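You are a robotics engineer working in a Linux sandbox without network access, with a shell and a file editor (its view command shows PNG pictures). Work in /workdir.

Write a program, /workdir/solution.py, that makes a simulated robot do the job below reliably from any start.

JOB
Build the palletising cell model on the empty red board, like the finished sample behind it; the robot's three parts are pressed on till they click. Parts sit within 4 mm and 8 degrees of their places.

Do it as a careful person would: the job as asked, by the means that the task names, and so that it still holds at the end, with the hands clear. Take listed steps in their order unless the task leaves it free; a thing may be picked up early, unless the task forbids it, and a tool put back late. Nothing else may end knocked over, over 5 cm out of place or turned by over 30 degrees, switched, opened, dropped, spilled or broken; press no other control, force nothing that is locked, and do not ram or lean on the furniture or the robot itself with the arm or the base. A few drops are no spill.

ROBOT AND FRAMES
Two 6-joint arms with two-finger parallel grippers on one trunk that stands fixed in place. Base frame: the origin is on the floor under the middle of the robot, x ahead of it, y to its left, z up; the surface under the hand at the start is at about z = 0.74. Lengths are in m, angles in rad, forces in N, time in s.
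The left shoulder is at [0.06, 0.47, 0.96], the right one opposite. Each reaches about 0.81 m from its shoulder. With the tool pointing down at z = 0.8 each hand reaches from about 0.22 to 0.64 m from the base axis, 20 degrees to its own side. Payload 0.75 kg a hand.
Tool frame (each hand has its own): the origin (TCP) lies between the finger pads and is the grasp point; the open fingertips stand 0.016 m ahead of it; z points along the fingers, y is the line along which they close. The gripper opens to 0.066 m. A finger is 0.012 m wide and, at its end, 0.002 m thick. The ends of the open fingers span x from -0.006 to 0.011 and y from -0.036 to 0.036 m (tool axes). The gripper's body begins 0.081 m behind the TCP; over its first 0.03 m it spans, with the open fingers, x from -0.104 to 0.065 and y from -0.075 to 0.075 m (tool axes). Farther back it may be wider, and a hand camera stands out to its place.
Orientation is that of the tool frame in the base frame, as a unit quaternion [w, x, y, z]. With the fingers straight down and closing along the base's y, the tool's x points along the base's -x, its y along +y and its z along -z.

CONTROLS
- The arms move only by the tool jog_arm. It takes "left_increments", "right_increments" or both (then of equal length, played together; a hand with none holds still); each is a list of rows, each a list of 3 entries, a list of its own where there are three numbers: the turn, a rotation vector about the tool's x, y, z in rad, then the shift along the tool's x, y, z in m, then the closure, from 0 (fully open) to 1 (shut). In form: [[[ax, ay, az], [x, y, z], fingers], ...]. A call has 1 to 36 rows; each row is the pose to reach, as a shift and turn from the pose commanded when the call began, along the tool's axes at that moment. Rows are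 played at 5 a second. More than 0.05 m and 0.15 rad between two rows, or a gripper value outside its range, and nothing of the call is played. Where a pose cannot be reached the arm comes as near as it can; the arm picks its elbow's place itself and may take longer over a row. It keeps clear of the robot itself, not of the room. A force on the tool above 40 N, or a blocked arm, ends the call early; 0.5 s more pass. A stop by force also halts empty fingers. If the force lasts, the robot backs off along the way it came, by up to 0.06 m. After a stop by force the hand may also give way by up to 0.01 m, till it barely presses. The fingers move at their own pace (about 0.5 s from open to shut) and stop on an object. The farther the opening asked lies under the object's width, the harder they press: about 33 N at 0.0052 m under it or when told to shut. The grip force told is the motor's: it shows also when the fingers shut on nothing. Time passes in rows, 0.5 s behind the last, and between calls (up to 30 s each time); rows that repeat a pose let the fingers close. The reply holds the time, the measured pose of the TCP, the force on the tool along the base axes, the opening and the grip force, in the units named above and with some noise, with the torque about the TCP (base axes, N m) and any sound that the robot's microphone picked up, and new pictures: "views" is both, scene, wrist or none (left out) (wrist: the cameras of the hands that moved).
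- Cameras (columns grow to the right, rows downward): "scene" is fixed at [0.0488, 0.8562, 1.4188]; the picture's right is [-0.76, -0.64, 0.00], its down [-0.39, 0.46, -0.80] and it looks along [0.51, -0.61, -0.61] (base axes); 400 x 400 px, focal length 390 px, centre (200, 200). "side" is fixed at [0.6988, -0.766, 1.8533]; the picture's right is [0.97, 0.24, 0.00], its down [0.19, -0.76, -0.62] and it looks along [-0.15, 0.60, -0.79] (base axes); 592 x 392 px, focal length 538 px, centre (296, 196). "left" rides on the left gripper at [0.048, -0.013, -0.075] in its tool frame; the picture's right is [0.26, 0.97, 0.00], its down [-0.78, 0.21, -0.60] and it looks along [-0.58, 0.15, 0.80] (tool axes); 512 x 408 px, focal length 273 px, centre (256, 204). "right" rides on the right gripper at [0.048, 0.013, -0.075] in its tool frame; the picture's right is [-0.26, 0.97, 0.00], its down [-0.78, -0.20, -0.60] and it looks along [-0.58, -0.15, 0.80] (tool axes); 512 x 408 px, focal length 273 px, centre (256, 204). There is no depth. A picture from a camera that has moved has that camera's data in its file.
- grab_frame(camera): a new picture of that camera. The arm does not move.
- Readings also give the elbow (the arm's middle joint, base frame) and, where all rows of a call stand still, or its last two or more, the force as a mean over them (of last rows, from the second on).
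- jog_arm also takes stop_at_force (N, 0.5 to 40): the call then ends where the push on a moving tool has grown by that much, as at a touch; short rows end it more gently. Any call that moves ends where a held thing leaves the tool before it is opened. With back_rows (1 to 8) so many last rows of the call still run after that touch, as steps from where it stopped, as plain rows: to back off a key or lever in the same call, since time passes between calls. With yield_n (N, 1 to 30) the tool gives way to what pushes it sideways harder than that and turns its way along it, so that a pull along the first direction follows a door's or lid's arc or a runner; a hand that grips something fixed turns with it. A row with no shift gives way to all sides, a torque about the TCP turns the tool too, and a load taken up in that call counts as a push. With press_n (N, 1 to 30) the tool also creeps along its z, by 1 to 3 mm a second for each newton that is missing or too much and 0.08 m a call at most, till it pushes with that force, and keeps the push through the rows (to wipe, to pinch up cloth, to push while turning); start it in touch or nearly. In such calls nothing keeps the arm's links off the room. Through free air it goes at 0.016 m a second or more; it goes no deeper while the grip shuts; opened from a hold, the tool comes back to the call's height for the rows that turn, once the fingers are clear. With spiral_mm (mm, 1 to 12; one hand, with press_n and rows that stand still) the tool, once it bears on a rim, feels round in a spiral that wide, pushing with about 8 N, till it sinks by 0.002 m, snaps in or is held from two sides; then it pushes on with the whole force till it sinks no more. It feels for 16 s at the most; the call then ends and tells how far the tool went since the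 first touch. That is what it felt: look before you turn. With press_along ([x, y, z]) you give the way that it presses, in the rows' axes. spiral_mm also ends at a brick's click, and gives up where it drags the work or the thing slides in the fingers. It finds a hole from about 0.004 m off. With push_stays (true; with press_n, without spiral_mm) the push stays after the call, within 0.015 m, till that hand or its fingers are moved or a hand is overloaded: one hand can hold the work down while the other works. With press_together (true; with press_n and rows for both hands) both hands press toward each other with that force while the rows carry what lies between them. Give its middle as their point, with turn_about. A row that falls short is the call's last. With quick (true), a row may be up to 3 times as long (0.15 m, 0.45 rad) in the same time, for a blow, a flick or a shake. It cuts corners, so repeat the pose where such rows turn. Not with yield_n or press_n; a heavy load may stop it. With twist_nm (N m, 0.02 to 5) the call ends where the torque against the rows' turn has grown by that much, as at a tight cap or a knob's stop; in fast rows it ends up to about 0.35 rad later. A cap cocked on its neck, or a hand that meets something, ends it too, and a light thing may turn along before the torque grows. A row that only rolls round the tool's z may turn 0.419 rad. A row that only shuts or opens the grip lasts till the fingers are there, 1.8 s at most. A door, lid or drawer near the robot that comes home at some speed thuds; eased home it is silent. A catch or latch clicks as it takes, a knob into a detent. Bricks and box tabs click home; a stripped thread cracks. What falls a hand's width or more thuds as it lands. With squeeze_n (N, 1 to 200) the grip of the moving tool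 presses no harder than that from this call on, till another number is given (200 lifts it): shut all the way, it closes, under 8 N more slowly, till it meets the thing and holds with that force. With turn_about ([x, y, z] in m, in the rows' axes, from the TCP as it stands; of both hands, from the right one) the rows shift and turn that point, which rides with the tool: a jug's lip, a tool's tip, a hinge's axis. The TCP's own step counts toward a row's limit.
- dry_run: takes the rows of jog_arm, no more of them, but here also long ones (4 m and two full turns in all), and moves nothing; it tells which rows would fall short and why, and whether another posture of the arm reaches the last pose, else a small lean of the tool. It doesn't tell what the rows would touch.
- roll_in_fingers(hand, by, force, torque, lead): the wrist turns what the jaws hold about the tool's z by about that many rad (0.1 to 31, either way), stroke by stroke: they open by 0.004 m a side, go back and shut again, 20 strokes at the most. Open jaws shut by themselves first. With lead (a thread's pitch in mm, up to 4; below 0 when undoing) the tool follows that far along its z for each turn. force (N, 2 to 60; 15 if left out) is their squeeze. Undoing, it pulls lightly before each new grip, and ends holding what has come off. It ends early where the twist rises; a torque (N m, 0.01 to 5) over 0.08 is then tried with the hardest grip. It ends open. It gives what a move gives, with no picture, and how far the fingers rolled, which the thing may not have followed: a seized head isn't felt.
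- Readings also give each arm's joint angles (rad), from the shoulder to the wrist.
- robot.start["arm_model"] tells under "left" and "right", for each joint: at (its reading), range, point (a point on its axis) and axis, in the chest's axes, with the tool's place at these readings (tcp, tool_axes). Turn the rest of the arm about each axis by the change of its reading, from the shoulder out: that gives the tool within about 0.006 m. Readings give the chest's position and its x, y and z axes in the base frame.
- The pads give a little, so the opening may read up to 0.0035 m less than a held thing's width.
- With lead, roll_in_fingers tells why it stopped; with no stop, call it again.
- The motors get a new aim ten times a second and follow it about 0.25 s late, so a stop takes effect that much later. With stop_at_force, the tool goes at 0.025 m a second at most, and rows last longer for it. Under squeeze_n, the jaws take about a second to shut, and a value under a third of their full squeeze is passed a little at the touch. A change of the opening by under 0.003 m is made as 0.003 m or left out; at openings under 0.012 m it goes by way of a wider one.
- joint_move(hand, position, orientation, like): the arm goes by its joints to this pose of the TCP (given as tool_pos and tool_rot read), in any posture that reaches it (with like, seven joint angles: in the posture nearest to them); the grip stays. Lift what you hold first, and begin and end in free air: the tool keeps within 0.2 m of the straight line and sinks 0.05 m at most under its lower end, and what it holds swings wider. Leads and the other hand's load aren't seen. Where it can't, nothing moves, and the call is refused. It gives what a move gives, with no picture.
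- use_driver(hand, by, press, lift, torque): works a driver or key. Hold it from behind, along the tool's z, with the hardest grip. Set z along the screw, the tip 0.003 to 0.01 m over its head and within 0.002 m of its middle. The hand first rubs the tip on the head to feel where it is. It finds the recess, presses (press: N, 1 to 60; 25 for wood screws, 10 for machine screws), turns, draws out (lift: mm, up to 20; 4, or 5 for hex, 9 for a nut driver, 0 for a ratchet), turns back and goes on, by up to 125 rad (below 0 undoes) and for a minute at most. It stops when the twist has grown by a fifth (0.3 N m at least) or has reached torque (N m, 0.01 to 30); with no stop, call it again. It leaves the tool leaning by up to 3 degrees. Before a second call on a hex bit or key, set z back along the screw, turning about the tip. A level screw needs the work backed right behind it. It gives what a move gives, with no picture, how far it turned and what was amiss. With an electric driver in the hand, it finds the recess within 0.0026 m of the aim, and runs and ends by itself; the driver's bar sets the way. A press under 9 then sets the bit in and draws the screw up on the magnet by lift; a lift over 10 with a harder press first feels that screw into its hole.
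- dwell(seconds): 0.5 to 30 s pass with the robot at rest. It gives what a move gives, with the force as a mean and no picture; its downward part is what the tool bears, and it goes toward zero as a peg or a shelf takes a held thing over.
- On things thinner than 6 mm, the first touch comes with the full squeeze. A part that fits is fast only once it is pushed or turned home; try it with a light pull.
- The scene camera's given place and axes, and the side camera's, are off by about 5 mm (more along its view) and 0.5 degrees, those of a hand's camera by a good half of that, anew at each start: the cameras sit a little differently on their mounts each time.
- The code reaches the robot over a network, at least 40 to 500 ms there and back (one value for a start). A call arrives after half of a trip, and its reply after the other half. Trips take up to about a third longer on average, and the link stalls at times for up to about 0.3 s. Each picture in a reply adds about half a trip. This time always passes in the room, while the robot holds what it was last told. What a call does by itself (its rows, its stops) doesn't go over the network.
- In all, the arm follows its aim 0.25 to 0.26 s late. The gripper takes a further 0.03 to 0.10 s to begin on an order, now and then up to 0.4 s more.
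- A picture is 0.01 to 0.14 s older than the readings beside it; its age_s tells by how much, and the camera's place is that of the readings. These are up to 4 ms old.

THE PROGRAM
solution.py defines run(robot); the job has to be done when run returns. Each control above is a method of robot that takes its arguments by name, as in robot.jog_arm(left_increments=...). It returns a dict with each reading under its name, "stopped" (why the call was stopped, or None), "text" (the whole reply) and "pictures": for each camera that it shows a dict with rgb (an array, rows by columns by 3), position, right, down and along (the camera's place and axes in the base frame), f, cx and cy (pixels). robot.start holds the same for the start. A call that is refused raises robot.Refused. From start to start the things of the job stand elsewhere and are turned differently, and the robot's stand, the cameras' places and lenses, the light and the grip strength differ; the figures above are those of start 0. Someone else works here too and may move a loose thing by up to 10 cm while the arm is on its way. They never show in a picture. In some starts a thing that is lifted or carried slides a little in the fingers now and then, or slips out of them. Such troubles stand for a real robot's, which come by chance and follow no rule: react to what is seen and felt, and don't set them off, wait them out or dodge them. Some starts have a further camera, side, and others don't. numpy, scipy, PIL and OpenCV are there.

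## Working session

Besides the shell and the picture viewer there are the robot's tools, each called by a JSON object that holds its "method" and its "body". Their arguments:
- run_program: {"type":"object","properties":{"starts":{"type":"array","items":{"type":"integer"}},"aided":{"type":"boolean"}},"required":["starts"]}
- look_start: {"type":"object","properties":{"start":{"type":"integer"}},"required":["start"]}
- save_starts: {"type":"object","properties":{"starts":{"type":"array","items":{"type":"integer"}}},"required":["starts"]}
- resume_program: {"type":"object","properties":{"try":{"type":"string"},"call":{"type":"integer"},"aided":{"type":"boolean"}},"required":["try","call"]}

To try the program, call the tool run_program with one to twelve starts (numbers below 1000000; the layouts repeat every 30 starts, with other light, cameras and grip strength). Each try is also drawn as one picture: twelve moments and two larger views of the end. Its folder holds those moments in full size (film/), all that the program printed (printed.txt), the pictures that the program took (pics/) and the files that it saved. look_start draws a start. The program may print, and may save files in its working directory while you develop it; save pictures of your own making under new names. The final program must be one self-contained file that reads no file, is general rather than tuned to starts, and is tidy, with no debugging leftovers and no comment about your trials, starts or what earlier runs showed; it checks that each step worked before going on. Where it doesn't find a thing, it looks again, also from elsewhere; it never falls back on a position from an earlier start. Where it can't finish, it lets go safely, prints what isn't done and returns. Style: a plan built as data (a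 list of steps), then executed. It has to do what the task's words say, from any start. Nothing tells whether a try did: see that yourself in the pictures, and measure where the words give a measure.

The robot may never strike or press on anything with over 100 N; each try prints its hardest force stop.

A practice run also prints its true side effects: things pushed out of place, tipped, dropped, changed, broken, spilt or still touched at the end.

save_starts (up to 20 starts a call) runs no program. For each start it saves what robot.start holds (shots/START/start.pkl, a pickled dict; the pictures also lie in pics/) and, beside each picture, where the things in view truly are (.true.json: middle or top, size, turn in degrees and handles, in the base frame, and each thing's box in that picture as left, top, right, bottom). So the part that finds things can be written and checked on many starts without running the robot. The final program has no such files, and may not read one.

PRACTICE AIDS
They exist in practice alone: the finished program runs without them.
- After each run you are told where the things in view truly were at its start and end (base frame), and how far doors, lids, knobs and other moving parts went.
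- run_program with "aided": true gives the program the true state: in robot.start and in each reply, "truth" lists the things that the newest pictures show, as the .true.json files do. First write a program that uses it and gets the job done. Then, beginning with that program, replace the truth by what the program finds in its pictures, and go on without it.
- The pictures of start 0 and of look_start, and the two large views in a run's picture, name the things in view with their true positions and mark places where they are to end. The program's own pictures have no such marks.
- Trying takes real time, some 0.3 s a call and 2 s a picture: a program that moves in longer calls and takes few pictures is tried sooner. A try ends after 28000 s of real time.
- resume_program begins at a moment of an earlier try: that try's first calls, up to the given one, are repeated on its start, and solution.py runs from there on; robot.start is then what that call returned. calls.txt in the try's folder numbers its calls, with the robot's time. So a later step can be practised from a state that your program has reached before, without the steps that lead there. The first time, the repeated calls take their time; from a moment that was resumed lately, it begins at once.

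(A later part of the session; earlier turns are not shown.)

```bash
cd /workdir && cat src/n_hands.py src/l_mover.py
```

```text
# ---------------------------------------------------------------- handling the parts

GRIP_ERROR, EASE = 0.0032, 0.0055
HOVER, IN_LEAD, ENGAGED = 0.0045, 0.0015, 0.0048
TRIES = 6


class Place(namedtuple("Place", "support seat depth clicks aside", defaults=(0.0, False, np.zeros(3)))):
    """Where a part is to be set down: a pose on a support (or on the table), in a socket of that depth."""

    def goal(self, height=0.0):
        return shifted(self.support.pose @ self.seat if self.support else self.seat, height * Z)

    @property
    def away(self):
        """The step to the side from which the part comes, to keep off its neighbours."""
        return self.support.pose[:3, :3] @ self.aside if self.support else 0 * Z

    def tool(self, thing, height):
        """The tool's pose with the part at that height; it leans away from its neighbours."""
        goal = shifted(self.goal(height), 0.05 * self.away)
        return turned_about(goal, goal[:3, 3], 2 * DEG * np.cross(Z, unit(self.away))) @ inv(thing.local)

    def height_of(self, thing):
        return (thing.pose - self.goal())[2, 3]

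    def holds(self, thing, distance, angle):
        """Whether the thing is within that distance and angle of this place."""
        kind, T = thing.kind, self.goal()
        R = T[:3, :3].T @ thing.pose[:3, :3]
        turn = math.acos(min(1, R[2, 2])) if kind.round else min(norm(rotvec(R @ spin[:3, :3])) for spin in kind.spins)
        return turn < angle and norm((thing.pose[:3, 3] - T[:3, 3]) * [1, 1, 0.7]) < distance


def hold_on(thing):
    return Hold(thing.parent, inv(thing.local), thing.parent.span, 0.0)


def way_out(tool):
    """The way in which open fingers leave a part: between straight back and straight up."""
    return unit(Z - tool[2, 1] * tool[:3, 1] - tool[:3, 2])


class Hands:
    """Picks parts up, passes them over and puts them in place, checking each move."""

    def __init__(self, world, scout):
        self.world, self.scout = world, scout

    def see(self, arm, thing):
        return self.scout.expect(self.world.look(arm), thing)

    def has_room(self, arm, tool, width, thing):
        """Whether the hand can take or leave the thing with the tool at that pose."""
        return hold_costs(arm, tool[None], np.array([width]), self.world.relief([thing]), True)[0] < np.inf

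    def shut_on(self, thing, hold, tool=None):
        """Brings the open fingers round the part (or to that pose of the tool) and shuts them."""
        arm, tool = hold.arm, thing.pose @ hold.tool if tool is None else tool
        arm.settle(tool, 0.001, step=0.008)
        if norm(apply(tool, PAD) - apply(arm.pose, PAD)) > 0.004:
            raise Trouble("something is in the fingers' way")
        arm.grip(0)
        if not hold.width * (1 if hold.askew is None else 0.3) - GRIP_ERROR < arm.span < hold.width + GRIP_ERROR:
            raise Trouble(f"the fingers did not close on the {thing.kind.name} as they should")
        self.take(arm, thing, apply(hold.tool, PAD))
        if hold.askew is not None:
            pad, turn = apply(arm.pose, PAD), arm.pose[:3, :3] @ hold.askew
            thing.loosen(spread([1 * DEG, 1 * DEG, 3 * DEG], [2 * MM, 2 * MM, 0.3 * MM], pivot=pad - thing.pose[:3, 3]))
            thing.or_else = [turned_about(thing.pose, pad, share * turn) for share in (0.33, 0.67, 1)]
            self.world.sight(thing, self.world.look(arm), True)
            thing.or_else = []

    def take(self, arm, thing, pinched):
        """The part rides with the hand from now on; the fingers have drawn its pinched point to their middle."""
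        tool, point = arm.pose, apply(thing.pose, pinched)
        thing.attach(arm)
        thing.fallen = True
        thing.loosen(spread(0.8 * DEG, [0.5 * MM, 2 * MM, 0.5 * MM], tool[:3, :3], point - thing.pose[:3, 3]))
        across_pads = tool[:3, 1] @ (slopes_at(thing, point) - slopes_at(arm, point))[3:]
        weight = np.array([[(0.3 * MM) ** -2]])
        self.world.belief.learn(across_pads[None], weight, weight[0] * (tool[:3, 1] @ (tool[:3, 3] - point)))

    def let_go(self, arm, away=None, distance=0.022):
        """Opens the fingers a little and draws them off."""
        if arm.closure == 1:
            arm.grip(opening_for(arm.span))
        arm.glide(shifted(arm.pose, distance * (way_out(arm.pose) if away is None else away)), 0.008, False)

    def pick(self, thing, hold):
        arm, world, rack = hold.arm, self.world, thing.parent

        def before():
            tool = thing.pose @ hold.tool
            return shifted(tool, 0.018 * way_out(tool))

        Mover(world, arm).rise()
        arm.grip(FULL_OPENING)
        Mover(world, arm).approach(before(), 0.025)
        view = world.look(arm)
        seen = self.scout.expect(view, thing)
        if seen is False:
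            seen = self.scout.confirm(thing, [arm.other])
        self.scout.check_round(view, thing.middle, [thing, rack])
        if not self.has_room(arm, thing.pose @ hold.tool, hold.width, thing):
            raise Trouble(f"there is no room to take the {thing.kind.name} that way")
        arm.grip(opening_for(hold.width))
        arm.come(before(), 0.002)
        if not (self.see(arm, thing) or seen):
            self.scout.confirm(thing, [arm.other])
        try:
            arm.settle(before(), 0.003)
            self.shut_on(thing, hold)
        except Trouble:
            thing.disturb(2 * DEG, 2 * MM)
            self.let_go(arm)
            raise
        arm.glide(shifted(arm.pose, 0.02 * Z), 0.003, False)
        if rack:
            rack.disturb(0.5 * DEG, 0.7 * MM)
        Mover(world, arm).rise()
        self.check_grip(thing)

    def check_grip(self, thing, view=None):
        """Makes sure how the part lies in the fingers; if the hand's own camera finds it amiss, the other one looks."""
        world, scout = self.world, self.scout
        if scout.expect(view or world.look(thing.parent), thing) is False and not any(
                scout.expect(view, thing) for view in scout.views_of(thing, [thing.parent.other], 2)):
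            raise Trouble(f"the {thing.kind.name} does not show where the hand should hold it")

    def hand_over(self, thing, meeting):
        world, giver, hold = self.world, thing.parent, meeting.taker
        taker, mover = hold.arm, Mover(self.world, thing.parent)

        def before(distance):
            return thing.pose @ hold.tool @ pose(p=-distance * Z)

        mover.travel(mover.joints(meeting.giver_pose))
        seen = self.see(giver, thing)
        Mover(world, taker).rise()
        taker.grip(FULL_OPENING)
        mover = Mover(world, taker)
        mover.travel(mover.joints(before(0.06)))
        thing.disturbed = True
        if not (self.see(taker, thing) or seen):
            raise Trouble(f"the {thing.kind.name} does not show where the hand should hold it")
        if hands_apart(inv(thing.local), giver.width, hold.tool, hold.width) < 0.01:
            raise Trouble(f"the {thing.kind.name} has slid, and leaves no room for the other hand")
        try:
            taker.grip(opening_for(hold.width))
            taker.settle(before(0.045), 0.003)
            taker.settle(before(0.02), 0.002)
            self.see(taker, thing)
            taker.settle(before(0.02), 0.003)
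            self.shut_on(thing, hold)
        except Trouble:
            self.let_go(taker, -taker.pose[:3, 2], 0.06)
            raise
        giver.rest()
        self.let_go(giver, -giver.pose[:3, 2], 0.06)
        taker.rest()
        thing.disturb(1.5 * DEG, 0.7 * MM)

    def put(self, thing, place):
        """Sets the held part down at the place, presses it on if it has to click, and lets go."""
        world, arm, eyes, grip = self.world, thing.parent, [], thing.local
        hover, aside = place.depth + HOVER, place.away
        Mover(world, arm).approach(shifted(place.tool(thing, hover), aside), 0.025)
        view = world.look(arm)
        if place.support:
            self.scout.expect(view, world.board)
        self.check_grip(thing, view)
        self.check_hold(thing, place, grip)
        arm.come(shifted(place.tool(thing, hover + 0.003), aside), 0.002, thing.local[:3, 3])
        arm.clicked = False
        for _ in range(TRIES):
            self.line_up(thing, place, eyes, grip)
            if self.seat(thing, place, self.watchers(thing, eyes)):
                break
            arm.glide(shifted(arm.pose, (hover - place.height_of(thing)) * Z), 0.003, False)
            thing.disturb(1 * DEG, 0.5 * MM)
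        else:
            raise Trouble(f"the {thing.kind.name} does not go in")
        if thing.held:
            self.ease(thing, place)
        arm.grip(opening_for(arm.span - EASE))
        self.let_go(arm)
        Mover(world, arm).rise()
        arm.grip(FULL_OPENING)

    def check_hold(self, thing, place, grip):
        """Trouble if the part has slid so far from that grip that the hand has no room at the place any more."""
        thing.turn_right_way()
        arm, slid = thing.parent, twist_between(inv(grip), inv(thing.local))
        if (norm(slid[:3]) > 20 * DEG
                or norm(slid[3:]) > 0.006 and not self.has_room(arm, place.tool(thing, 0.002), arm.span, thing)):
            raise Trouble(f"the {thing.kind.name} does not lie in the fingers as it seemed to")

    def watch(self, arms, thing, place):
        """Looks at the part and its place from these hands; tells whether the part showed."""
        seen = False
        for arm in arms:
            view = self.world.look(arm)
            self.scout.take_bearings(view, thing)
            if place.support not in (None, self.world.board):
                self.world.sight(place.support, view)
            seen |= bool(self.world.sight(thing, view, not seen))
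        return seen

    def doubt(self, thing, place):
        """The spread of the part's foot against its place, in the level direction in which it is widest."""
        foot = thing.pose[:3, 3]
        slopes = slopes_at(thing, foot) - slopes_at(place.support, foot)
        variances, ways = np.linalg.eigh(self.world.belief.doubt(slopes[3:5]))
        return math.sqrt(max(variances[1], 0)) * np.r_[ways[:, 1], 0]

    def line_up(self, thing, place, eyes, grip):
        """Brings the part right over its place. The other hand looks on, from a new side each time."""
        world, arm, other = self.world, thing.parent, thing.parent.other
        seen, load = self.watch([arm], thing, place), thing.kind.load
        low = apply(thing.pose, load)[:, 2] < place.goal(0.04)[2, 3]
        foot = load[low] if low.any() else load
        for views in range(3):
            doubt = self.doubt(thing, place)
            sure = views and norm(doubt) < 0.45 * MM if place.depth else norm(doubt) < 0.9 * MM
            if seen and (sure or not place.support):
                break
            if not self.scout.go_to_see([other], some(apply(thing.pose, foot)), but=[thing],
                                        dip=30 * DEG, earlier=eyes[-3:], across=unit(doubt)):
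                break
            eyes.append(world.cameras[other].pose[:3, 3])
            seen |= self.watch([other], thing, place)
        if not seen and place.support:
            raise Trouble(f"the {thing.kind.name} does not show where the hand should hold it")
        for _ in range(4):
            self.check_hold(thing, place, grip)
            off = norm((thing.pose - place.goal())[:2, 3])
            arm.settle(place.tool(thing, place.depth + HOVER), 0.0007, thing.local[:3, 3], 0.004)
            if off < 0.004 or not place.support:
                return
            self.watch(self.watchers(thing, eyes), thing, place)
        raise Trouble(f"the {thing.kind.name} cannot be brought over its place")

    @staticmethod
    def watchers(thing, eyes):
        """The hands whose cameras are turned to the held part, the one that shows it better first."""
        arms = [thing.parent] + [thing.parent.other] * bool(eyes)
        return arms if thing.kind.flat else arms[::-1]

    def seat(self, thing, place, watchers):
        """Lowers the part into its place; tells whether it is home. If not, the hand still holds it."""
        arm, hold = thing.parent, hold_on(thing)
        sunk = self.lower(thing, place)
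        if place.depth:
            self.world.board.disturb(0.2 * DEG, 0.5 * MM)
        if not (arm.clicked or place.clicks and sunk > ENGAGED):
            if place.depth and sunk < (IN_LEAD if thing.kind.stands and place.support is self.world.board else ENGAGED):
                return False
            self.ease(thing, place)
            leeway = 0.0042 if place.clicks else max(0.0022, 0.3 * place.depth)
            seen = place.support and self.watch(watchers, thing, place)
            home = not place.support or seen and place.holds(thing, leeway, 6 * DEG)
            if home and not place.clicks:
                return True
            slid = apply(inv(arm.pose) @ thing.pose @ hold.tool, PAD) - PAD
            try:
                self.shut_on(thing, hold, None if home else arm.pose @ pose(p=slid * [1, 0, 1]))
            except Trouble:
                if not seen:
                    self.world.lose(thing, True)
                raise
            if not home:
                return False
        return self.press(thing, place)

    def lower(self, thing, place):
        """Lowers the held part gently as far as it goes; tells how deep it is in the socket."""
        arm, stalls = thing.parent, 0
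        if not place.depth:
            arm.settle(place.tool(thing, 0.001), 0.0007, thing.local[:3, 3], 0.002)
        while stalls < 2 and place.depth and place.height_of(thing) > 0.0022 and not arm.clicked:
            height = place.height_of(thing)
            arm.glide(place.tool(thing, max(min(height, place.depth + 0.001) - 0.0055, 0)), 0.002, False)
            stalls += place.height_of(thing) > height - 0.0015
        return place.depth - place.height_of(thing)

    def ease(self, thing, place):
        """Takes the push off and parts the fingers a little, so that the part sinks home by its weight."""
        arm = thing.parent
        arm.push(arm.q, thing.pose[:3, 3], 0 * Z)
        thing.attach(None)
        arm.grip(arm.width + EASE)
        fall = max(place.height_of(thing), 0)
        thing.loosen(spread(1.5 * DEG, [1.2 * MM, 1.2 * MM, 1 * MM + fall]))
        thing.disturbed, thing.or_else = True, [shifted(thing.pose, -fall * Z)]

    def press(self, thing, place):
        """Pushes the part straight down, harder and harder; tells whether it clicked."""
        arm, sideways = thing.parent, np.zeros(3)
        start, q = arm.pose, arm.q
        for force in (8, 16, 22, 27, 31, 35, 42, 55):
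            q = arm.calibration.joints(shifted(start, (arm.pose - start)[2, 3] * Z), q)
            if arm.clicked or not arm.push(q, place.goal()[:3, 3], force * (sideways - Z)):
                break
            sideways += 0.25 * arm.force * [1, 1, 0] / max(force, 16)
        self.world.board.disturb(0.7 * DEG, 2 * MM)
        return arm.clicked


# ---------------------------------------------------------------- getting about

PARK = np.array([0, -0.3, 1.7, 0, 1.6, 0])
ROOMY = JOINT_LOW + [0.3, 0.3, ELBOW_OFFSET + SAFE_BEND, 0.3, 0.3, 0.3]
Way = namedtuple("Way", "cost clear worst stops")


@functools.lru_cache(maxsize=None)
def outlooks():
    """Camera poses round a point that show it in the part of the picture which the fingers leave free."""
    sights = [rot_z(bearing * DEG) @ rot_y((90 + dip) * DEG)
              for bearing in range(0, 360, 20) for dip in range(20, 90, 15)]
    rolls = [rot_z(roll * DEG) @ rot(-17 * DEG * X) for roll in range(0, 360, 30)]
    return np.array([[pose(R @ roll, -distance * R[:, 2]) for roll in rolls]
                     for R in sights for distance in (0.15, 0.2, 0.26, 0.33, 0.42)])


class Mover:
    """Moves one arm about without touching anything, as things stand when it is made."""

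    def __init__(self, world, arm, blind=False):
        self.world, self.arm, self.other = world, arm, arm.other
        self.relief = world.relief(more=[UNSEEN] * blind)
        self.carried = world.carried(arm)
        self.few = thinned(self.carried, 0.02)
        self.other_balls = self.balls(self.other, self.other.pose, thinned(world.carried(self.other), 0.02))

    @staticmethod
    def balls(arm, tools, points):
        centres, radii = arm_balls(arm.side, tools)
        return np.concatenate([centres, apply_all(tools, points)], -2), np.r_[radii, [0.006] * len(points)]

    def apart(self, tools):
        return balls_apart(self.balls(self.arm, tools, self.few), self.other_balls)

    def crowding(self, tools):
        apart = self.apart(tools)
        return (self.relief.crowding(self.arm.side, tools, self.carried)
                + sum(weight * (apart < margin + 0.005) for margin, weight in MARGINS))

    def tools_along(self, stops):
        return np.array([self.arm.calibration.tool(q)
                         for a, b in zip(stops, stops[1:]) for q in [a, *joint_line(a, b, 0.05)]])

    def above(self, q, least=0.0):
        """The joint readings at which the hand is clear, as little as may be above where it is at q."""
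        calibration, options = self.arm.calibration, []
        T = calibration.tool(q)
        foot = self.carried[apply(T, self.carried)[:, 2].argmin()]
        for height in np.arange(0, 0.2, 0.015):
            q = calibration.joints(self.arm.raised(T, height, foot), q)
            if height >= least:
                crowding = self.relief.crowding(self.arm.side, shifted(calibration.tool(q), -0.005 * Z), self.carried)
                options.append((crowding, height, q))
                if crowding == 0:
                    break
        return min(options, key=lambda option: option[:2])[2]

    def rise(self):
        q = self.above(self.arm.q)
        if np.abs(q - self.arm.q).max() > 0.015:
            self.arm.glide(self.arm.calibration.tool(q), 0.02)

    def way_to(self, goal):
        """Joint readings to pass on the way; they are bent away from the straight line till it is clear."""
        start, random = self.arm.q, np.random.default_rng(0)
        ends = self.crowding(self.tools_along([start, start]))[0] + self.crowding(self.tools_along([goal, goal]))[0]

        def rate(stops):
            crowding = self.crowding(self.tools_along([start, *stops, goal]))
            return Way(crowding.sum() + 0.02 * len(crowding), crowding.sum() <= 2 * ends + 2, crowding.max(), stops)

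        best = rate([])
        for attempt in range(200):
            if best.clear:
                break
            stops = best.stops
            if not (len(stops) and attempt % 3):
                stops = start + np.outer(np.sort(random.random(2)) ** [2, 0.5], goal - start)
            change = random.normal(size=(2, 6)) * [0.2, 0.2, 0.25, 0.2, 0.3, 0.4] - [0, 0.25, 0, 0, 0, 0]
            stops = np.clip(stops + change * random.random((2, 1)) * (0.5 + attempt / 100), ROOMY, JOINT_HIGH - 0.05)
            best = min(best, rate(stops), key=lambda way: way.cost)
        if best.worst >= 100 > ends:
            raise Trouble("there is no free way for the arm")
        return [*best.stops, goal]

    def make_room(self, *stops):
        """Sends the other hand home if it is idle and near this one's way."""
        if (not self.world.riders(self.other) and np.abs(self.other.q - PARK).max() > 0.1
                and self.apart(self.tools_along([self.arm.q, *stops])).min() < 0.06):
            Mover(self.world, self.other).travel(PARK, False)
            self.__init__(self.world, self.arm)

    def travel(self, goal, first_right=True):
        self.rise()
        if first_right:
            self.make_room(goal)
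        for q in self.way_to(goal):
            self.arm.swing(q)
        for thing in self.world.riders(self.arm):
            thing.disturb(0.7 * DEG, 0.5 * MM)

    def joints(self, tool):
        cost, q = posture_costs(self.arm, tool, True)
        if cost == np.inf:
            raise Trouble("that is out of the arm's reach")
        return self.arm.calibration.joints(tool, q)

    def approach(self, tool, least):
        """Goes to a clear place straight above that pose of the tool."""
        q = self.joints(tool)
        high = self.above(q, least)
        self.make_room(high, q)
        self.travel(high)

    def hidden(self, points, eyes, but):
        """The share of the points that something hides from each eye."""
        other_hand = [(shape, self.other.pose) for shape in (BODY, fingers(round(self.other.width / MM)))]
        scene = self.world.scene(but) + other_hand
        centres, radii = (values[-6:] for values in arm_balls(self.other.side, self.other.pose))
        shares = []
        for point in points:
            rays, to = eyes - point, centres - point
            along = np.clip(rays @ to.T / (rays ** 2).sum(1, keepdims=True), 0, 1)
            blocked = (np.linalg.norm(along[..., None] * rays[:, None] - to, axis=2) < radii).any(1)
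            for shape, T in scene:
                blocked |= shape.cast(apply(inv(T), point), rays @ T[:3, :3])[0] < 1
            shares.append(blocked)
        return np.mean(shares, 0)

    def outlook(self, points, but=(), earlier=(), distance=0.15, dip=35 * DEG, across=0 * Z):
        """The cost and joint readings of the best view of the points, from a new side and across a given direction."""
        centre, cameras = points.mean(0), outlooks().copy()
        offsets = cameras[:, 0, :3, 3].copy()
        cameras[..., :3, 3] += centre
        tools = cameras @ inv(self.world.cameras[self.arm].local)
        costs, q = posture_costs(self.arm, tools, True)
        view_costs = (8 * np.abs(np.linalg.norm(offsets, axis=1) - distance)
                      + 4 * self.hidden(points, centre + offsets, but)
                      + (np.arcsin(unit(offsets)[:, 2]) - dip) ** 2 + 2 * (unit(offsets) @ across) ** 2
                      + sum(2 * np.maximum(unit(offsets) @ unit(eye - centre), 0) ** 4 for eye in earlier))
        costs = (0.5 * costs + view_costs[:, None] + 0.08 * np.abs(q - self.arm.q).sum(-1)).ravel()
        order = np.argsort(costs)[:np.isfinite(costs).sum()]
        for batch in np.array_split(order, len(order) // 40 + 1):
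            poses = tools.reshape(-1, 4, 4)[batch]
            clear = (self.crowding(poses) == 0) & (self.apart(poses) > 0.04)
            if clear.any():
                return costs[batch[clear][0]], q.reshape(-1, 6)[batch[clear][0]]
        return np.inf, None
```

```bash
cd /workdir && cat src/j_routes.py src/c_search.py src/i_room.py
```

```text
# ---------------------------------------------------------------- which hand takes a part, how, and by way of what

Hold = namedtuple("Hold", "arm tool width cost askew", defaults=(None,))
Route = namedtuple("Route", "cost hold then", defaults=(None,))
Put = namedtuple("Put", "pose final")
Pass = namedtuple("Pass", "giver_pose taker")
NO_ROUTE = Route(np.inf, None)
TRANSFER_COST = 2.0


@functools.lru_cache(maxsize=None)
def meeting_poses(side):
    """Poses of a hand that holds a part out to the other one."""
    return np.array([pose(rot_z(side * (90 + turn) * DEG) @ rot_y((90 + dip) * DEG) @ rot_z(roll * DEG), (x, y, z))
                     for x in (0.36, 0.44) for y in (-0.08, 0, 0.08) for z in (0.9, 0.98, 1.06)
                     for turn in range(-75, 31, 15) for dip in range(-15, 76, 15) for roll in range(0, 360, 30)])


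class Router:
    """Finds the cheapest way to bring a part to its place: directly, by way of the table, or from hand to hand."""

    def __init__(self, arms, kind, relief, goal=None, clicks=False):
        self.arms, self.kind, self.relief, self.goal, self.clicks = arms, kind, relief, goal, clicks
        self.all_holds = [Hold(arm, *grasp) for arm in arms for grasp in kind.grasps]
        self.meetings = {}

    def rate(self, holds, T, lenient=False):
        """Each hold's cost with the part at T, and the turn of the part that suits it best."""
        costs, spins = np.full((len(holds), len(self.kind.spins)), np.inf), self.kind.spins
        for arm in self.arms:
            i = [k for k, hold in enumerate(holds) if hold.arm is arm]
            if i:
                tools = T @ spins @ np.array([holds[k].tool for k in i])[:, None]
                widths = np.repeat([holds[k].width for k in i], len(spins))
                costs[i] = hold_costs(arm, tools.reshape(-1, 4, 4), widths, self.relief, lenient).reshape(len(i), -1)
        return costs.min(1), spins[costs.argmin(1)]

    def picks(self, T, lenient=False, holds=None):
        """The ways to pick the part up at T, best first."""
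        holds = self.all_holds if holds is None else holds
        return sorted([h._replace(tool=spin @ h.tool, cost=h.cost + cost)
                       for h, cost, spin in zip(holds, *self.rate(holds, T, lenient)) if cost < np.inf],
                      key=lambda h: h.cost)

    def askew(self, T):
        """Holds with the hand turned or leaning off the part's line; the fingers turn the part as they shut."""
        holds, leans = [], [0] if self.kind.round else [0, 11, -11, 22, -22]
        angles = np.array([a for a in itertools.product(range(-50, 51, 10), leans) if any(a)]) * DEG
        for hold, spin in itertools.product(self.all_holds, self.kind.spins if self.kind.round else [np.eye(4)]):
            square = T @ spin @ hold.tool
            if square[2, 2] < -0.15 and abs(square[2, 1]) < (0.135 if self.kind.round else 0.42):
                turns, pad = angles @ [Z, unit(np.cross(square[:3, 1], Z))], apply(square, PAD)
                tools = np.array([turned_about(square, pad, turn) for turn in turns])
                widths = np.minimum(hold.width * (1 + np.abs(angles).sum(1) / 2), FULL_OPENING)
                for i in np.flatnonzero(np.isfinite(hold_costs(hold.arm, tools, widths, self.relief, True))):
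                    width = self.kind.span(inv(T) @ tools[i], FULL_OPENING)
                    if width < FULL_OPENING - 0.006:
                        holds.append(Hold(hold.arm, inv(T) @ tools[i], width, hold.cost + 1 + np.abs(angles[i]) @ [4, 6],
                                          turns[i] @ tools[i, :3, :3]))
        return holds

    def finishes(self, holds, lenient=False):
        """Routes by which these holds put the part straight in its place."""
        costs, spins = self.rate(holds, shifted(self.goal, 0.002 * Z), lenient)
        if self.clicks:
            off_axis = np.array([norm(apply(hold.tool, PAD)[:2]) for hold in holds])
            costs = np.where(off_axis < 0.012, 1.5 * costs + 80 * off_axis, np.inf)
        return sorted([Route(h.cost + cost, h, Put(self.goal @ spin, True))
                       for h, cost, spin in zip(holds, costs, spins) if cost < np.inf], key=lambda route: route.cost)

    def spots(self, rests):
        """Free and level places between the arms at which the part can be left in one of these rests."""
        places = [(x, y, TABLE_Z) for x in np.arange(0.33, 0.6, 0.015) for y in np.arange(-0.21, 0.22, 0.015)]
        places = np.array(sorted(places, key=lambda p: math.hypot(p[0] - 0.06, abs(p[1]) + 0.47)))
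        found = []
        for T in (at(yaw=yaw) @ rest for rest in rests for yaw in range(0, self.kind.period(rest), 30)):
            T = shifted(T, -apply(T, self.kind.shape.middle) * [1, 1, 0])
            points = places[:, None] + thinned(apply(T, self.kind.load) * [1, 1, 0], 0.008)
            highest, lowest = -self.relief.gap(points, 0.009).min(1), -self.relief.gap(points, 0).max(1)
            taken, most = [], 12 if self.kind.period(T) < 30 else 3
            for place in (places + highest[:, None] * Z)[(highest - lowest < 0.001) & (highest < DECK * MM + 0.002)]:
                if len(taken) < most and all(norm(place - other) > 0.04 for other in taken):
                    taken.append(place)
            found += [shifted(T, place) for place in taken]
        return found

    def anywhere(self, hold):
        """A place at which this hold can leave the part for now, or None."""
        for rests in (self.kind.steady, self.kind.rests):
            costs = [(*self.rate([hold], T, True), T) for T in self.spots(rests)]
            cost, spin, T = min(costs, key=lambda option: option[0][0], default=([np.inf], None, None))
            if cost[0] < np.inf:
                return Put(T @ spin[0], False)
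        return None

    def onward(self):
        """The routes that may follow a transfer."""
        return self.finishes(self.all_holds) or self.finishes(self.all_holds, True)

    def stations(self):
        """Places on the table from which the part can be taken straight to its place, with the cost of that."""
        onward = varied(self.onward, 16)
        holds, costs = [route.hold for route in onward], [route.cost for route in onward]
        spots = self.spots(self.kind.steady) if onward else ()
        options = [((self.rate(holds, T)[0] + costs).min(), T) for T in spots]
        return sorted([option for option in options if option[0] < np.inf], key=lambda option: option[0])

    def by_table(self, holds, stations, lenient):
        """For each hold its best route by way of one of these places, best first."""
        routes = [NO_ROUTE] * len(holds)
        for later, T in stations:
            costs, spins = self.rate(holds, T, lenient)
            routes = [cheapest([route, Route(hold.cost + cost + TRANSFER_COST + later, hold, Put(T @ spin, False))])
                      for route, hold, cost, spin in zip(routes, holds, costs, spins)]
        return sorted([route for route in routes if route.hold], key=lambda route: route.cost)

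    def meeting(self, giver, taker):
        """The giver's best tool pose for a handover, and its cost."""
        if giver.arm not in self.meetings:
            poses = meeting_poses(giver.arm.side)
            costs = posture_costs(giver.arm, poses)[0] + 3 * (poses[:, 2, 3] - 0.9)
            self.meetings[giver.arm] = poses[costs < 2], costs[costs < 2]
        poses, costs = self.meetings[giver.arm]
        theirs = poses @ (inv(giver.tool) @ taker.tool)
        their_costs, q = posture_costs(taker.arm, theirs)
        costs = costs + their_costs
        carried = np.vstack([finger_points(FULL_OPENING), apply(inv(giver.tool), self.kind.load)])
        for i in np.argsort(costs)[:min(60, np.isfinite(costs).sum())]:
            back, their_back = (T @ pose(p=-0.06 * Z) for T in (poses[i], theirs[i]))
            their_back_cost, back_q = posture_costs(taker.arm, their_back, True)
            mine, others = arm_balls(giver.arm.side, poses[i]), arm_balls(taker.arm.side, theirs[i])
            if (np.isfinite(their_back_cost + posture_costs(giver.arm, back, True)[0])
                    and np.abs(back_q - q[i]).max() < 1
                    and balls_apart(mine, (others[0][-6:], others[1][-6:])) > 0.03
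                    and balls_apart((mine[0][-6:], mine[1][-6:]), others) > 0.03
                    and not self.relief.crowding(giver.arm.side, np.array([poses[i], back]), carried).any()
                    and not self.relief.crowding(taker.arm.side, np.array([theirs[i], their_back]),
                                                 finger_points(FULL_OPENING)).any()):
                return poses[i], costs[i]
        return None, np.inf

    def by_air(self, holds, onward, lenient, patience=400):
        best = NO_ROUTE
        spins = self.kind.spins[::3 if self.kind.round else 1]
        takers = [(route.hold._replace(tool=spin @ route.hold.tool), route.cost) for route in onward for spin in spins]
        if not takers:
            return best
        a, b = np.array([hold.tool for hold in holds]), np.array([hold.tool for hold, _ in takers])
        facing = a[:, :3, 2] @ b[:, :3, 2].T
        apart = np.linalg.norm(apply_all(a, PAD[None]) - apply_all(b, PAD[None])[:, 0], axis=2)
        other = np.array([hold.arm.side for hold in holds])[:, None] != [hold.arm.side for hold, _ in takers]
        costs = np.add.outer([hold.cost for hold in holds], [cost for _, cost in takers]) + TRANSFER_COST
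        costs = np.where(other & (facing < 0.4) & (apart > 0.018), costs + 0.5 * (facing + 1), np.inf)
        order = np.argsort(costs, axis=None)[:min(20000, np.isfinite(costs).sum())]
        for i, j in zip(*np.unravel_index(order, costs.shape)):
            if costs[i, j] + 0.3 > best.cost or patience <= 0:
                break
            giver, taker = holds[i], takers[j][0]
            bodies = [(apply(hold.tool, HAND_BALLS[:, :3]), HAND_BALLS[:, 3]) for hold in (giver, taker)]
            if balls_apart(*bodies) < 0.012:
                continue
            gap, patience = hands_apart(giver.tool, giver.width, taker.tool, taker.width), patience - 1
            if gap > (0.016 if lenient else 0.022):
                T, cost = self.meeting(giver, taker)
                cost, patience = cost + costs[i, j] + 20 * max(0.04 - gap, 0), patience - 8
                if cost < best.cost:
                    best = Route(cost, giver, Pass(T, taker))
        return best

    def direct(self, holds, lenient=False):
        """The best route with one transfer at most that begins with one of these holds."""
        best = cheapest(self.finishes(holds, lenient))
        if not holds or best.cost < holds[0].cost + TRANSFER_COST + 0.5:
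            return best
        return cheapest([best, *self.by_table(varied(holds, 16), self.stations, lenient),
                         self.by_air(holds, self.onward, lenient)])

    def set_down_first(self, holds, rests, lenient, best=NO_ROUTE):
        """The best route that first leaves the part on the table in one of these rests."""
        firsts = [cheapest(self.by_table(holds[::len(holds) // 60 + 1], [(0, T)], True)) for T in self.spots(rests)]
        for first in sorted(firsts, key=lambda route: route.cost)[:24]:
            if first.cost + TRANSFER_COST + 2 < best.cost:
                later = self.direct(self.picks(first.then.pose, lenient), lenient)
                best = cheapest([best, first._replace(cost=first.cost + later.cost)])
        return best

    def roundabouts(self, holds):
        """Routes with more transfers, the likelier ones first."""
        air_then_table = self.by_air(holds, self.by_table(self.all_holds, self.stations, False), True)
        yield self.set_down_first(holds, self.kind.steady, False, air_then_table)
        later = self.onward
        for rests in (self.kind.steady, self.kind.lying):
            routes = [self.by_air([hold], later, True, 60) for hold in self.all_holds[::len(self.all_holds) // 90 + 1]]
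            later = [route for route in routes if route.hold]
            yield self.by_air(holds, later, True)
            yield self.set_down_first(holds, rests, True)

    def route(self, holds, lenient=False):
        """The best route that begins with one of these holds."""
        best = self.direct(holds, lenient)
        if best.hold or not (lenient and holds and self.onward):
            return best
        return next((route for route in self.roundabouts(holds) if route.hold), NO_ROUTE)

    def fetch(self, T, lenient):
        """The best route for the part that lies at T."""
        route = self.route(self.picks(T, lenient), lenient)
        return self.route(self.picks(T, True, self.askew(T)), True) if lenient and not route.hold else route


def cheapest(routes):
    return min([NO_ROUTE, *routes], key=lambda route: route.cost)


def varied(options, count):
    """The best few holds (or routes) for each arm that are not much alike."""
    chosen = []
    for option in options:
        hold = getattr(option, "hold", option)
        rivals = [h for h in (getattr(o, "hold", o) for o in chosen) if h.arm is hold.arm]
        if len(rivals) < count and all(np.abs(h.tool - hold.tool)[:3].max(0) @ [1, 0, 1, 20] > 0.3 for h in rivals):
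            chosen.append(option)
    return chosen


# ---------------------------------------------------------------- seeing colours

def tones(rgb):
    """Brightness, redness and yellowness, on scales that shade and colour cast only shift."""
    return np.log(np.asarray(rgb, np.float32) + 12) @ TO_TONES


KIN = (("cream", "grey"), ("grey", "cream"), ("grey", "white"), ("white", "grey"),
       ("black", "slate"), ("black", "steel"), ("slate", "steel"), ("slate", "black"))
TABLE_TONE = np.array([4.82, 0.19, 0.3], np.float32)
TONE_SPREAD = np.array([0.09, 0.03, 0.04], np.float32)


def table_tones(seen):
    """The tone that the bare table has, or would have, at each pixel."""
    small = cv2.resize(seen, (64, 51), interpolation=cv2.INTER_AREA)
    field = np.broadcast_to(TABLE_TONE, small.shape)
    for blur, allowed in ((30, (0.25, 0.06, 0.07)), (7, (0.18, 0.03, 0.035)), (4, (0.09, 0.025, 0.03))):
        weight = np.exp(-0.5 * (((small - field) / np.float32(allowed)) ** 2).sum(2, keepdims=True))
        total = cv2.GaussianBlur(weight, (0, 0), blur)[..., None] + 0.02
        field = field + cv2.GaussianBlur(weight * (small - field), (0, 0), blur) / total
    return cv2.resize(field, seen.shape[1::-1])


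@functools.lru_cache(maxsize=8)
def likeness(picture):
    """For each paint, how well each pixel's colour goes with it (0 to 255), between its lit and shaded tone."""
    seen = tones(cv2.GaussianBlur(np.float32(picture.rgb), (0, 0), 0.7))
    seen -= table_tones(seen)
    apart = np.full((len(PAINTS), *seen.shape[:2]), 1e4, np.float32)
    for paint, (lit, shaded, wider) in list(PAINTS.items())[2:]:
        scale = 1 / (TONE_SPREAD * np.float32([1, wider, wider ** 1.5]))
        off, span = (seen - np.float32(lit)) * scale, np.float32(np.subtract(shaded, lit)) * scale
        along = off @ span / (span @ span)
        beyond = along - np.clip(along, 0, 1)
        apart[PAINT[paint]] = np.einsum("ijk,ijk->ij", off, off) - (span @ span) * (along ** 2 - beyond ** 2)
    apart = np.sqrt(np.maximum(apart, 0) + 1)
    like = np.exp(apart.min(0) - apart)
    for paint, kin in KIN:
        like[PAINT[paint]] = np.maximum(like[PAINT[paint]], 0.85 * np.exp(apart.min(0) - apart[PAINT[kin]]))
    return np.uint8(255 * like + 0.5)


def sketch(picture, scene, canvas, corner=(0, 0)):
    """Paints a scene of (shape, pose) on the canvas, far pieces first."""
    pieces = []
    for shape, T in scene:
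        pixels, depth = picture.project(apply(T, shape.corners))
        pixels = np.clip((pixels - corner) * 8, -40000, 40000).astype(np.int32)
        for paint, part in zip(shape.paint, shape.slices):
            if depth[part].max() > 0.02:
                pieces.append((depth[part].max(), paint, pixels[part]))
    for _, paint, pixels in sorted(pieces, key=lambda piece: -piece[0]):
        cv2.fillConvexPoly(canvas, cv2.convexHull(pixels), int(paint), cv2.LINE_8, 3)
    return canvas


class Backdrop:
    """What a picture should show of the known scene, and how well its colours bear that out."""

    def __init__(self, picture, scene, shrink=1):
        self.picture, self.scene, self.like = picture, scene, likeness(picture)
        if shrink > 1:
            self.picture = picture = copy.copy(picture)
            picture.f, picture.size = picture.f / shrink, picture.size // shrink
            picture.centre = (picture.centre + 0.5) / shrink - 0.5
            self.like = np.array([cv2.resize(layer, picture.size, interpolation=cv2.INTER_AREA) for layer in self.like])
        self.like = self.like / np.float32(255)
        self.paints = sketch(picture, scene, np.full(picture.size[::-1], PAINT["table"], np.uint8))
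        self.usual = np.take_along_axis(self.like, self.paints[None], 0)[0]
        self.covered = cv2.dilate(np.uint8(self.paints == PAINT["finger"]), np.ones((3, 3), np.uint8)) > 0
        pixels = np.indices(picture.size).T
        self.past_edge = picture.on_level(pixels.reshape(-1, 2), TABLE_Z)[:, 0].reshape(pixels.shape[:2]) < TABLE_X[0]

    def blobs(self, paint):
        """Patches of that paint that the scene does not account for: their pixels, largest first."""
        near = np.ones((5, 5), np.uint8)
        strange = (self.like[paint] > 0.7) & (self.usual < 0.4) & ~cv2.dilate(np.uint8(self.covered), near).astype(bool)
        for shown in np.unique(self.paints):
            strange &= ~((cv2.dilate(np.uint8(self.paints == shown), near) > 0) & (self.like[shown] > 0.6))
        strange = cv2.morphologyEx(np.uint8(strange), cv2.MORPH_OPEN, np.ones((3, 3), np.uint8))
        count, labels = cv2.connectedComponents(cv2.dilate(strange, near))
        rows, columns = np.nonzero(strange)
        patches = [np.c_[columns, rows][labels[rows, columns] == k] for k in range(1, count)]
        return sorted([patch for patch in patches if len(patch) > 25], key=len, reverse=True)

    def slide(self, shape, guesses, reach):
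        """Each guessed pose, slid to where its colours match best, as (score, share of it that matches, pose)."""
        picture, eye, margin = self.picture, self.picture.camera[:3, 3], reach + 100
        far = norm(apply(guesses[0], shape.middle) - eye)
        nearer = [(s, T) for s, T in self.scene if norm(apply(T, s.middle) - eye) < far and 0.02 < s.high.max(0)[2]
                  and s.radius < 0.1]
        shown = (sketch(picture, nearer, np.zeros_like(self.paints)) == 0) & ~self.covered
        paints = np.unique(shape.paint)
        weight = shown * np.where(self.past_edge, 0.4, 1)
        gain = [np.pad(np.float32((self.like[k] - self.usual) * weight), margin) for k in paints]
        stray, found = np.maximum(np.max(gain, 0), 0) * ~np.pad(self.past_edge, margin), []
        for T in guesses:
            pixels = picture.project(apply(T, shape.corners))[0]
            low = np.maximum(pixels.min(0) - 5, -99).astype(int)
            high = np.minimum(pixels.max(0) + 6, picture.size + 99).astype(int)
            if (high - low).min() < 4:
                continue
            drawn = sketch(picture, [(shape, T)], np.zeros((high - low)[::-1], np.uint8), low)
            rim = (cv2.dilate(drawn, np.ones((7, 7), np.uint8)) > 0) & (drawn == 0)
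            window = tuple(slice(low[i] + margin - reach, high[i] + margin + reach) for i in (1, 0))
            layers = [(g, drawn == k) for g, k in zip(gain, paints)] + [(stray, -1.0 * rim)]
            score = sum(cv2.matchTemplate(g[window], t.astype(np.float32), cv2.TM_CCORR) for g, t in layers if t.any())
            _, best, _, at = cv2.minMaxLoc(np.float32(score))
            middle = apply(T, shape.middle)
            pixel, depth = picture.project(middle[None])
            pixel = pixel + at - reach
            from_above = eye[2] > middle[2] + 0.05
            there = picture.on_level(pixel, middle[2])[0] if from_above else eye + picture.rays(pixel)[0] * depth
            found.append((best, best / max(1, (drawn > 0).sum()), shifted(T, there - middle)))
        return sorted(found, key=lambda f: -f[0])


# ---------------------------------------------------------------- room for the hands

def thinned(points, spacing):
    return points[np.unique(np.round(points / spacing), axis=0, return_index=True)[1]]


def spaced(shape, spacing):
    points = shape.skin(spacing)
    return points[shape.distance(points, 0.01) > -1e-4]


BODY_POINTS = spaced(BODY, 0.018)
FINGER = Shape(finger_pieces(0)[:2])
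FINGER_POINTS = np.vstack([FINGER.corners[:4], [p for p in spaced(FINGER, 0.005) if p[2] > -0.015],
                           [p for p in spaced(FINGER, 0.009) if p[2] <= -0.015]])
HAND_BALLS = np.array([(0, y, -0.095, 0.042) for y in (-0.05, 0, 0.05)] + [
    (-0.075, 0, -0.106, 0.045), (0.042, 0, -0.103, 0.04), (0, 0, -0.145, 0.055), (0, 0, -0.2, 0.06)])
PLATFORM = [box(0, 174, -950, 950, 0, 96), box(0, 50, -200, 200, 0, 500)]
TABLE_ENDS = [box(950, 1150, -950, 950, 0, 500), box(0, 1150, 800, 950, 0, 500), box(0, 1150, -950, -800, 0, 500)]
SURROUNDINGS = Shape(painted("unknown", PLATFORM + TABLE_ENDS)), pose(p=TABLE_Z * Z)
MAY_BE_TAKEN = [box(0, 1150, -950, 950, 0, 115), box(660, 1150, -450, 450, 0, 270)]
UNSEEN = Shape(painted("unknown", MAY_BE_TAKEN)), pose(p=TABLE_Z * Z)
MARGINS = ((0.021, 1), (0.012, 10), (0.003, 100))


def opening_for(width):
    return np.minimum(width + FINGER_ROOM, FULL_OPENING)


def finger_points(opening):
    """Points on both fingers, for one opening or many."""
    one = FINGER_POINTS + np.asarray(opening)[..., None, None] / 2 * Y
    return np.concatenate([one, one * [1, -1, 1]], -2)


def apply_all(poses, points):
    return points @ poses[..., :3, :3].swapaxes(-1, -2) + poses[..., None, :3, 3]


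def arm_balls(side, tools):
    """Balls (centre and radius) that cover the hand's body and the forearm, for many tool poses."""
    hand = apply_all(tools, HAND_BALLS[:, :3])
    wrist, top = hand[..., -1, :], shoulder(side)
    out = unit(wrist - top)
    half = np.linalg.norm(wrist - top, axis=-1, keepdims=True) / 2
    elbow = top + half * out + np.sqrt(np.maximum(FORE_LINK ** 2 - half ** 2, 0)) * unit(Z - out * out[..., 2:])
    forearm = wrist[..., None, :] + np.linspace(0.2, 1, 5)[:, None] * (elbow - wrist)[..., None, :]
    return np.concatenate([hand, forearm], -2), np.r_[HAND_BALLS[:, 3], [0.05] * 5]


def balls_apart(a, b):
    gaps = np.linalg.norm(a[0][..., :, None, :] - b[0][..., None, :, :], axis=-1) - a[1][:, None] - b[1]
    return gaps.min((-1, -2))


class Relief:
    """The heights of all that stands on the table. What is above it can be reached from straight above."""
    CELL, CORNER, CELLS = 0.0015, np.array([0.04, -0.95]), np.array([700, 1270])

    def __init__(self, scene):
        top = np.zeros(self.CELLS, np.uint16)
        pieces = [apply(T, corners) for shape, T in [SURROUNDINGS, *scene] for corners in shape.pieces]
        for corners in sorted(pieces, key=lambda corners: corners[:, 2].max()):
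            outline_ = np.round((corners[:, :2] - self.CORNER)[:, ::-1] / self.CELL * 8).astype(np.int32)
            height = max(0, round((corners[:, 2].max() - TABLE_Z) * 1e4))
            cv2.fillConvexPoly(top, cv2.convexHull(outline_), height, cv2.LINE_8, 3)
        self.layers = {0: top}

    def grown(self, cells):
        if cells not in self.layers:
            first = max(n for n in self.layers if n < cells)
            layer = self.layers[first]
            for n in range(first, cells):
                brush = cv2.getStructuringElement(cv2.MORPH_RECT if n % 2 else cv2.MORPH_CROSS, (3, 3))
                layer = cv2.dilate(layer, brush)
            self.layers[cells] = layer
        return self.layers[cells]

    def gap(self, points, margin):
        """How far the points are above the relief, when that is grown sideways by the margin."""
        cells = np.clip(((points[..., :2] - self.CORNER) / self.CELL + 0.5).astype(int), 0, self.CELLS - 1)
        return points[..., 2] - TABLE_Z - 1e-4 * self.grown(round(margin / self.CELL))[cells[..., 0], cells[..., 1]]

    def body_gap(self, side, tools, margin):
        centres, radii = arm_balls(side, tools)
        under_forearm = self.gap(centres[..., -5:, :], 0.024) - radii[-5:]
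        return np.minimum(self.gap(apply_all(tools, BODY_POINTS), margin).min(-1), under_forearm.min(-1))

    def crowding(self, side, tools, carried):
        """0 where the hand and the points it carries (fingers and load) are well clear, over 100 where they touch."""
        points = apply_all(tools, carried)
        return sum(weight * (np.minimum(self.gap(points, margin).min(-1), self.body_gap(side, tools, margin)) < margin)
                   for margin, weight in MARGINS)


def posture_costs(arm, tools, lenient=False):
    """How awkward each tool pose is for the arm (inf: out of reach), and the joint readings for it."""
    q = arm.calibration.postures(tools)
    room = np.minimum(q - JOINT_LOW, JOINT_HIGH - q).min(-1)
    bend, pitch = q[..., 2] + arm.calibration.state[2] - ELBOW_OFFSET, np.abs(q[..., 4])
    strict = 0.0 if lenient else 1.0
    ok = (room > 0.03 + 0.05 * strict) & (bend > 0.25 + 0.07 * strict) & (pitch > 0.15 + 0.08 * strict)
    cost = (2 * np.maximum(0.25 - room, 0) + 2 * np.maximum(0.6 - bend, 0) + 2 * np.maximum(0.6 - pitch, 0)
            + 0.15 * q[..., 3] ** 2 + 0.02 * q[..., 5] ** 2 + 0.5 * (q[..., 4] < 0))
    for T in arm.mishaps:
        alike = (tools[..., :3, :3] * T[:3, :3]).sum((-1, -2)) > 1 + 2 * math.cos(25 * DEG)
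        near = np.linalg.norm(tools[..., :3, 3] - T[:3, 3], axis=-1) < 0.016
        cost += 1.2 * (alike & near)[..., None]
    cost = np.where(ok, cost, np.inf)
    best = cost.argmin(-1)
    return cost.min(-1), np.take_along_axis(q, best[..., None, None], -2)[..., 0, :]


def hold_costs(arm, tools, widths, relief, lenient=False):
    """How poor it is to take or let go of a part with the tool at each pose (inf: not possible)."""
    costs = np.full(len(tools), np.inf)
    i = np.flatnonzero((tools[:, 2, 2] < -0.15) & (np.abs(tools[:, 2, 1]) < (0.42 if lenient else 0.3)))
    cost, q = posture_costs(arm, tools[i], lenient)
    higher = tools[i].copy()
    higher[:, 2, 3] += 0.035
    cost_higher, q_higher = posture_costs(arm, higher, True)
    ok = np.isfinite(cost + cost_higher) & (np.abs(q - q_higher).max(-1) < 0.8)
    i, cost = i[ok], cost[ok]
    ok = relief.body_gap(arm.side, tools[i], 0.009 if lenient else 0.012) > (0.003 if lenient else 0.007)
    i, cost = i[ok], cost[ok]
    points = apply_all(tools[i], np.concatenate([finger_points(opening_for(widths[i])), finger_points(widths[i])], -2))
    gap = relief.gap(points, 0.0 if lenient else 0.0015).min(-1)
    tight = 0.6 * (relief.gap(points, 0.0045).min(-1) < 0) + 0.3 * (relief.body_gap(arm.side, tools[i], 0.021) < 0.015)
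    tilt, camera_low = np.arccos(np.minimum(-tools[i, 2, 2], 1)), np.maximum(-tools[i, 2, 0], 0)
    cost += tight + 200 * np.maximum(0.003 - gap, 0) + 0.9 * tilt ** 2 + camera_low + 2 * np.abs(tools[i, 2, 1])
    costs[i] = np.where(gap > (-0.002 if lenient else 0.001), cost, np.inf)
    return costs


def hands_apart(giver, giver_width, taker, taker_width):
    """The least gap between two hands on one part, while one comes and the other goes; fingers count double."""
    T = inv(giver) @ taker
    slides = [T, shifted(T, -0.025 * T[:3, 2]), shifted(T, 0.025 * Z)]
    theirs = np.vstack([finger_points(opening_for(taker_width)), finger_points(taker_width)])
    theirs, body = (np.vstack([apply(S, points) for S in slides]) for points in (theirs, BODY_POINTS))
    tips = [fingers(round(w / MM)) for w in (giver_width, float(opening_for(giver_width)))]
    return min(BODY.distance(np.vstack([theirs, body]), 0.05).min(), tips[1].distance(body, 0.05).min(),
               2 * min(shape.distance(theirs, 0.025).min() for shape in tips))
```

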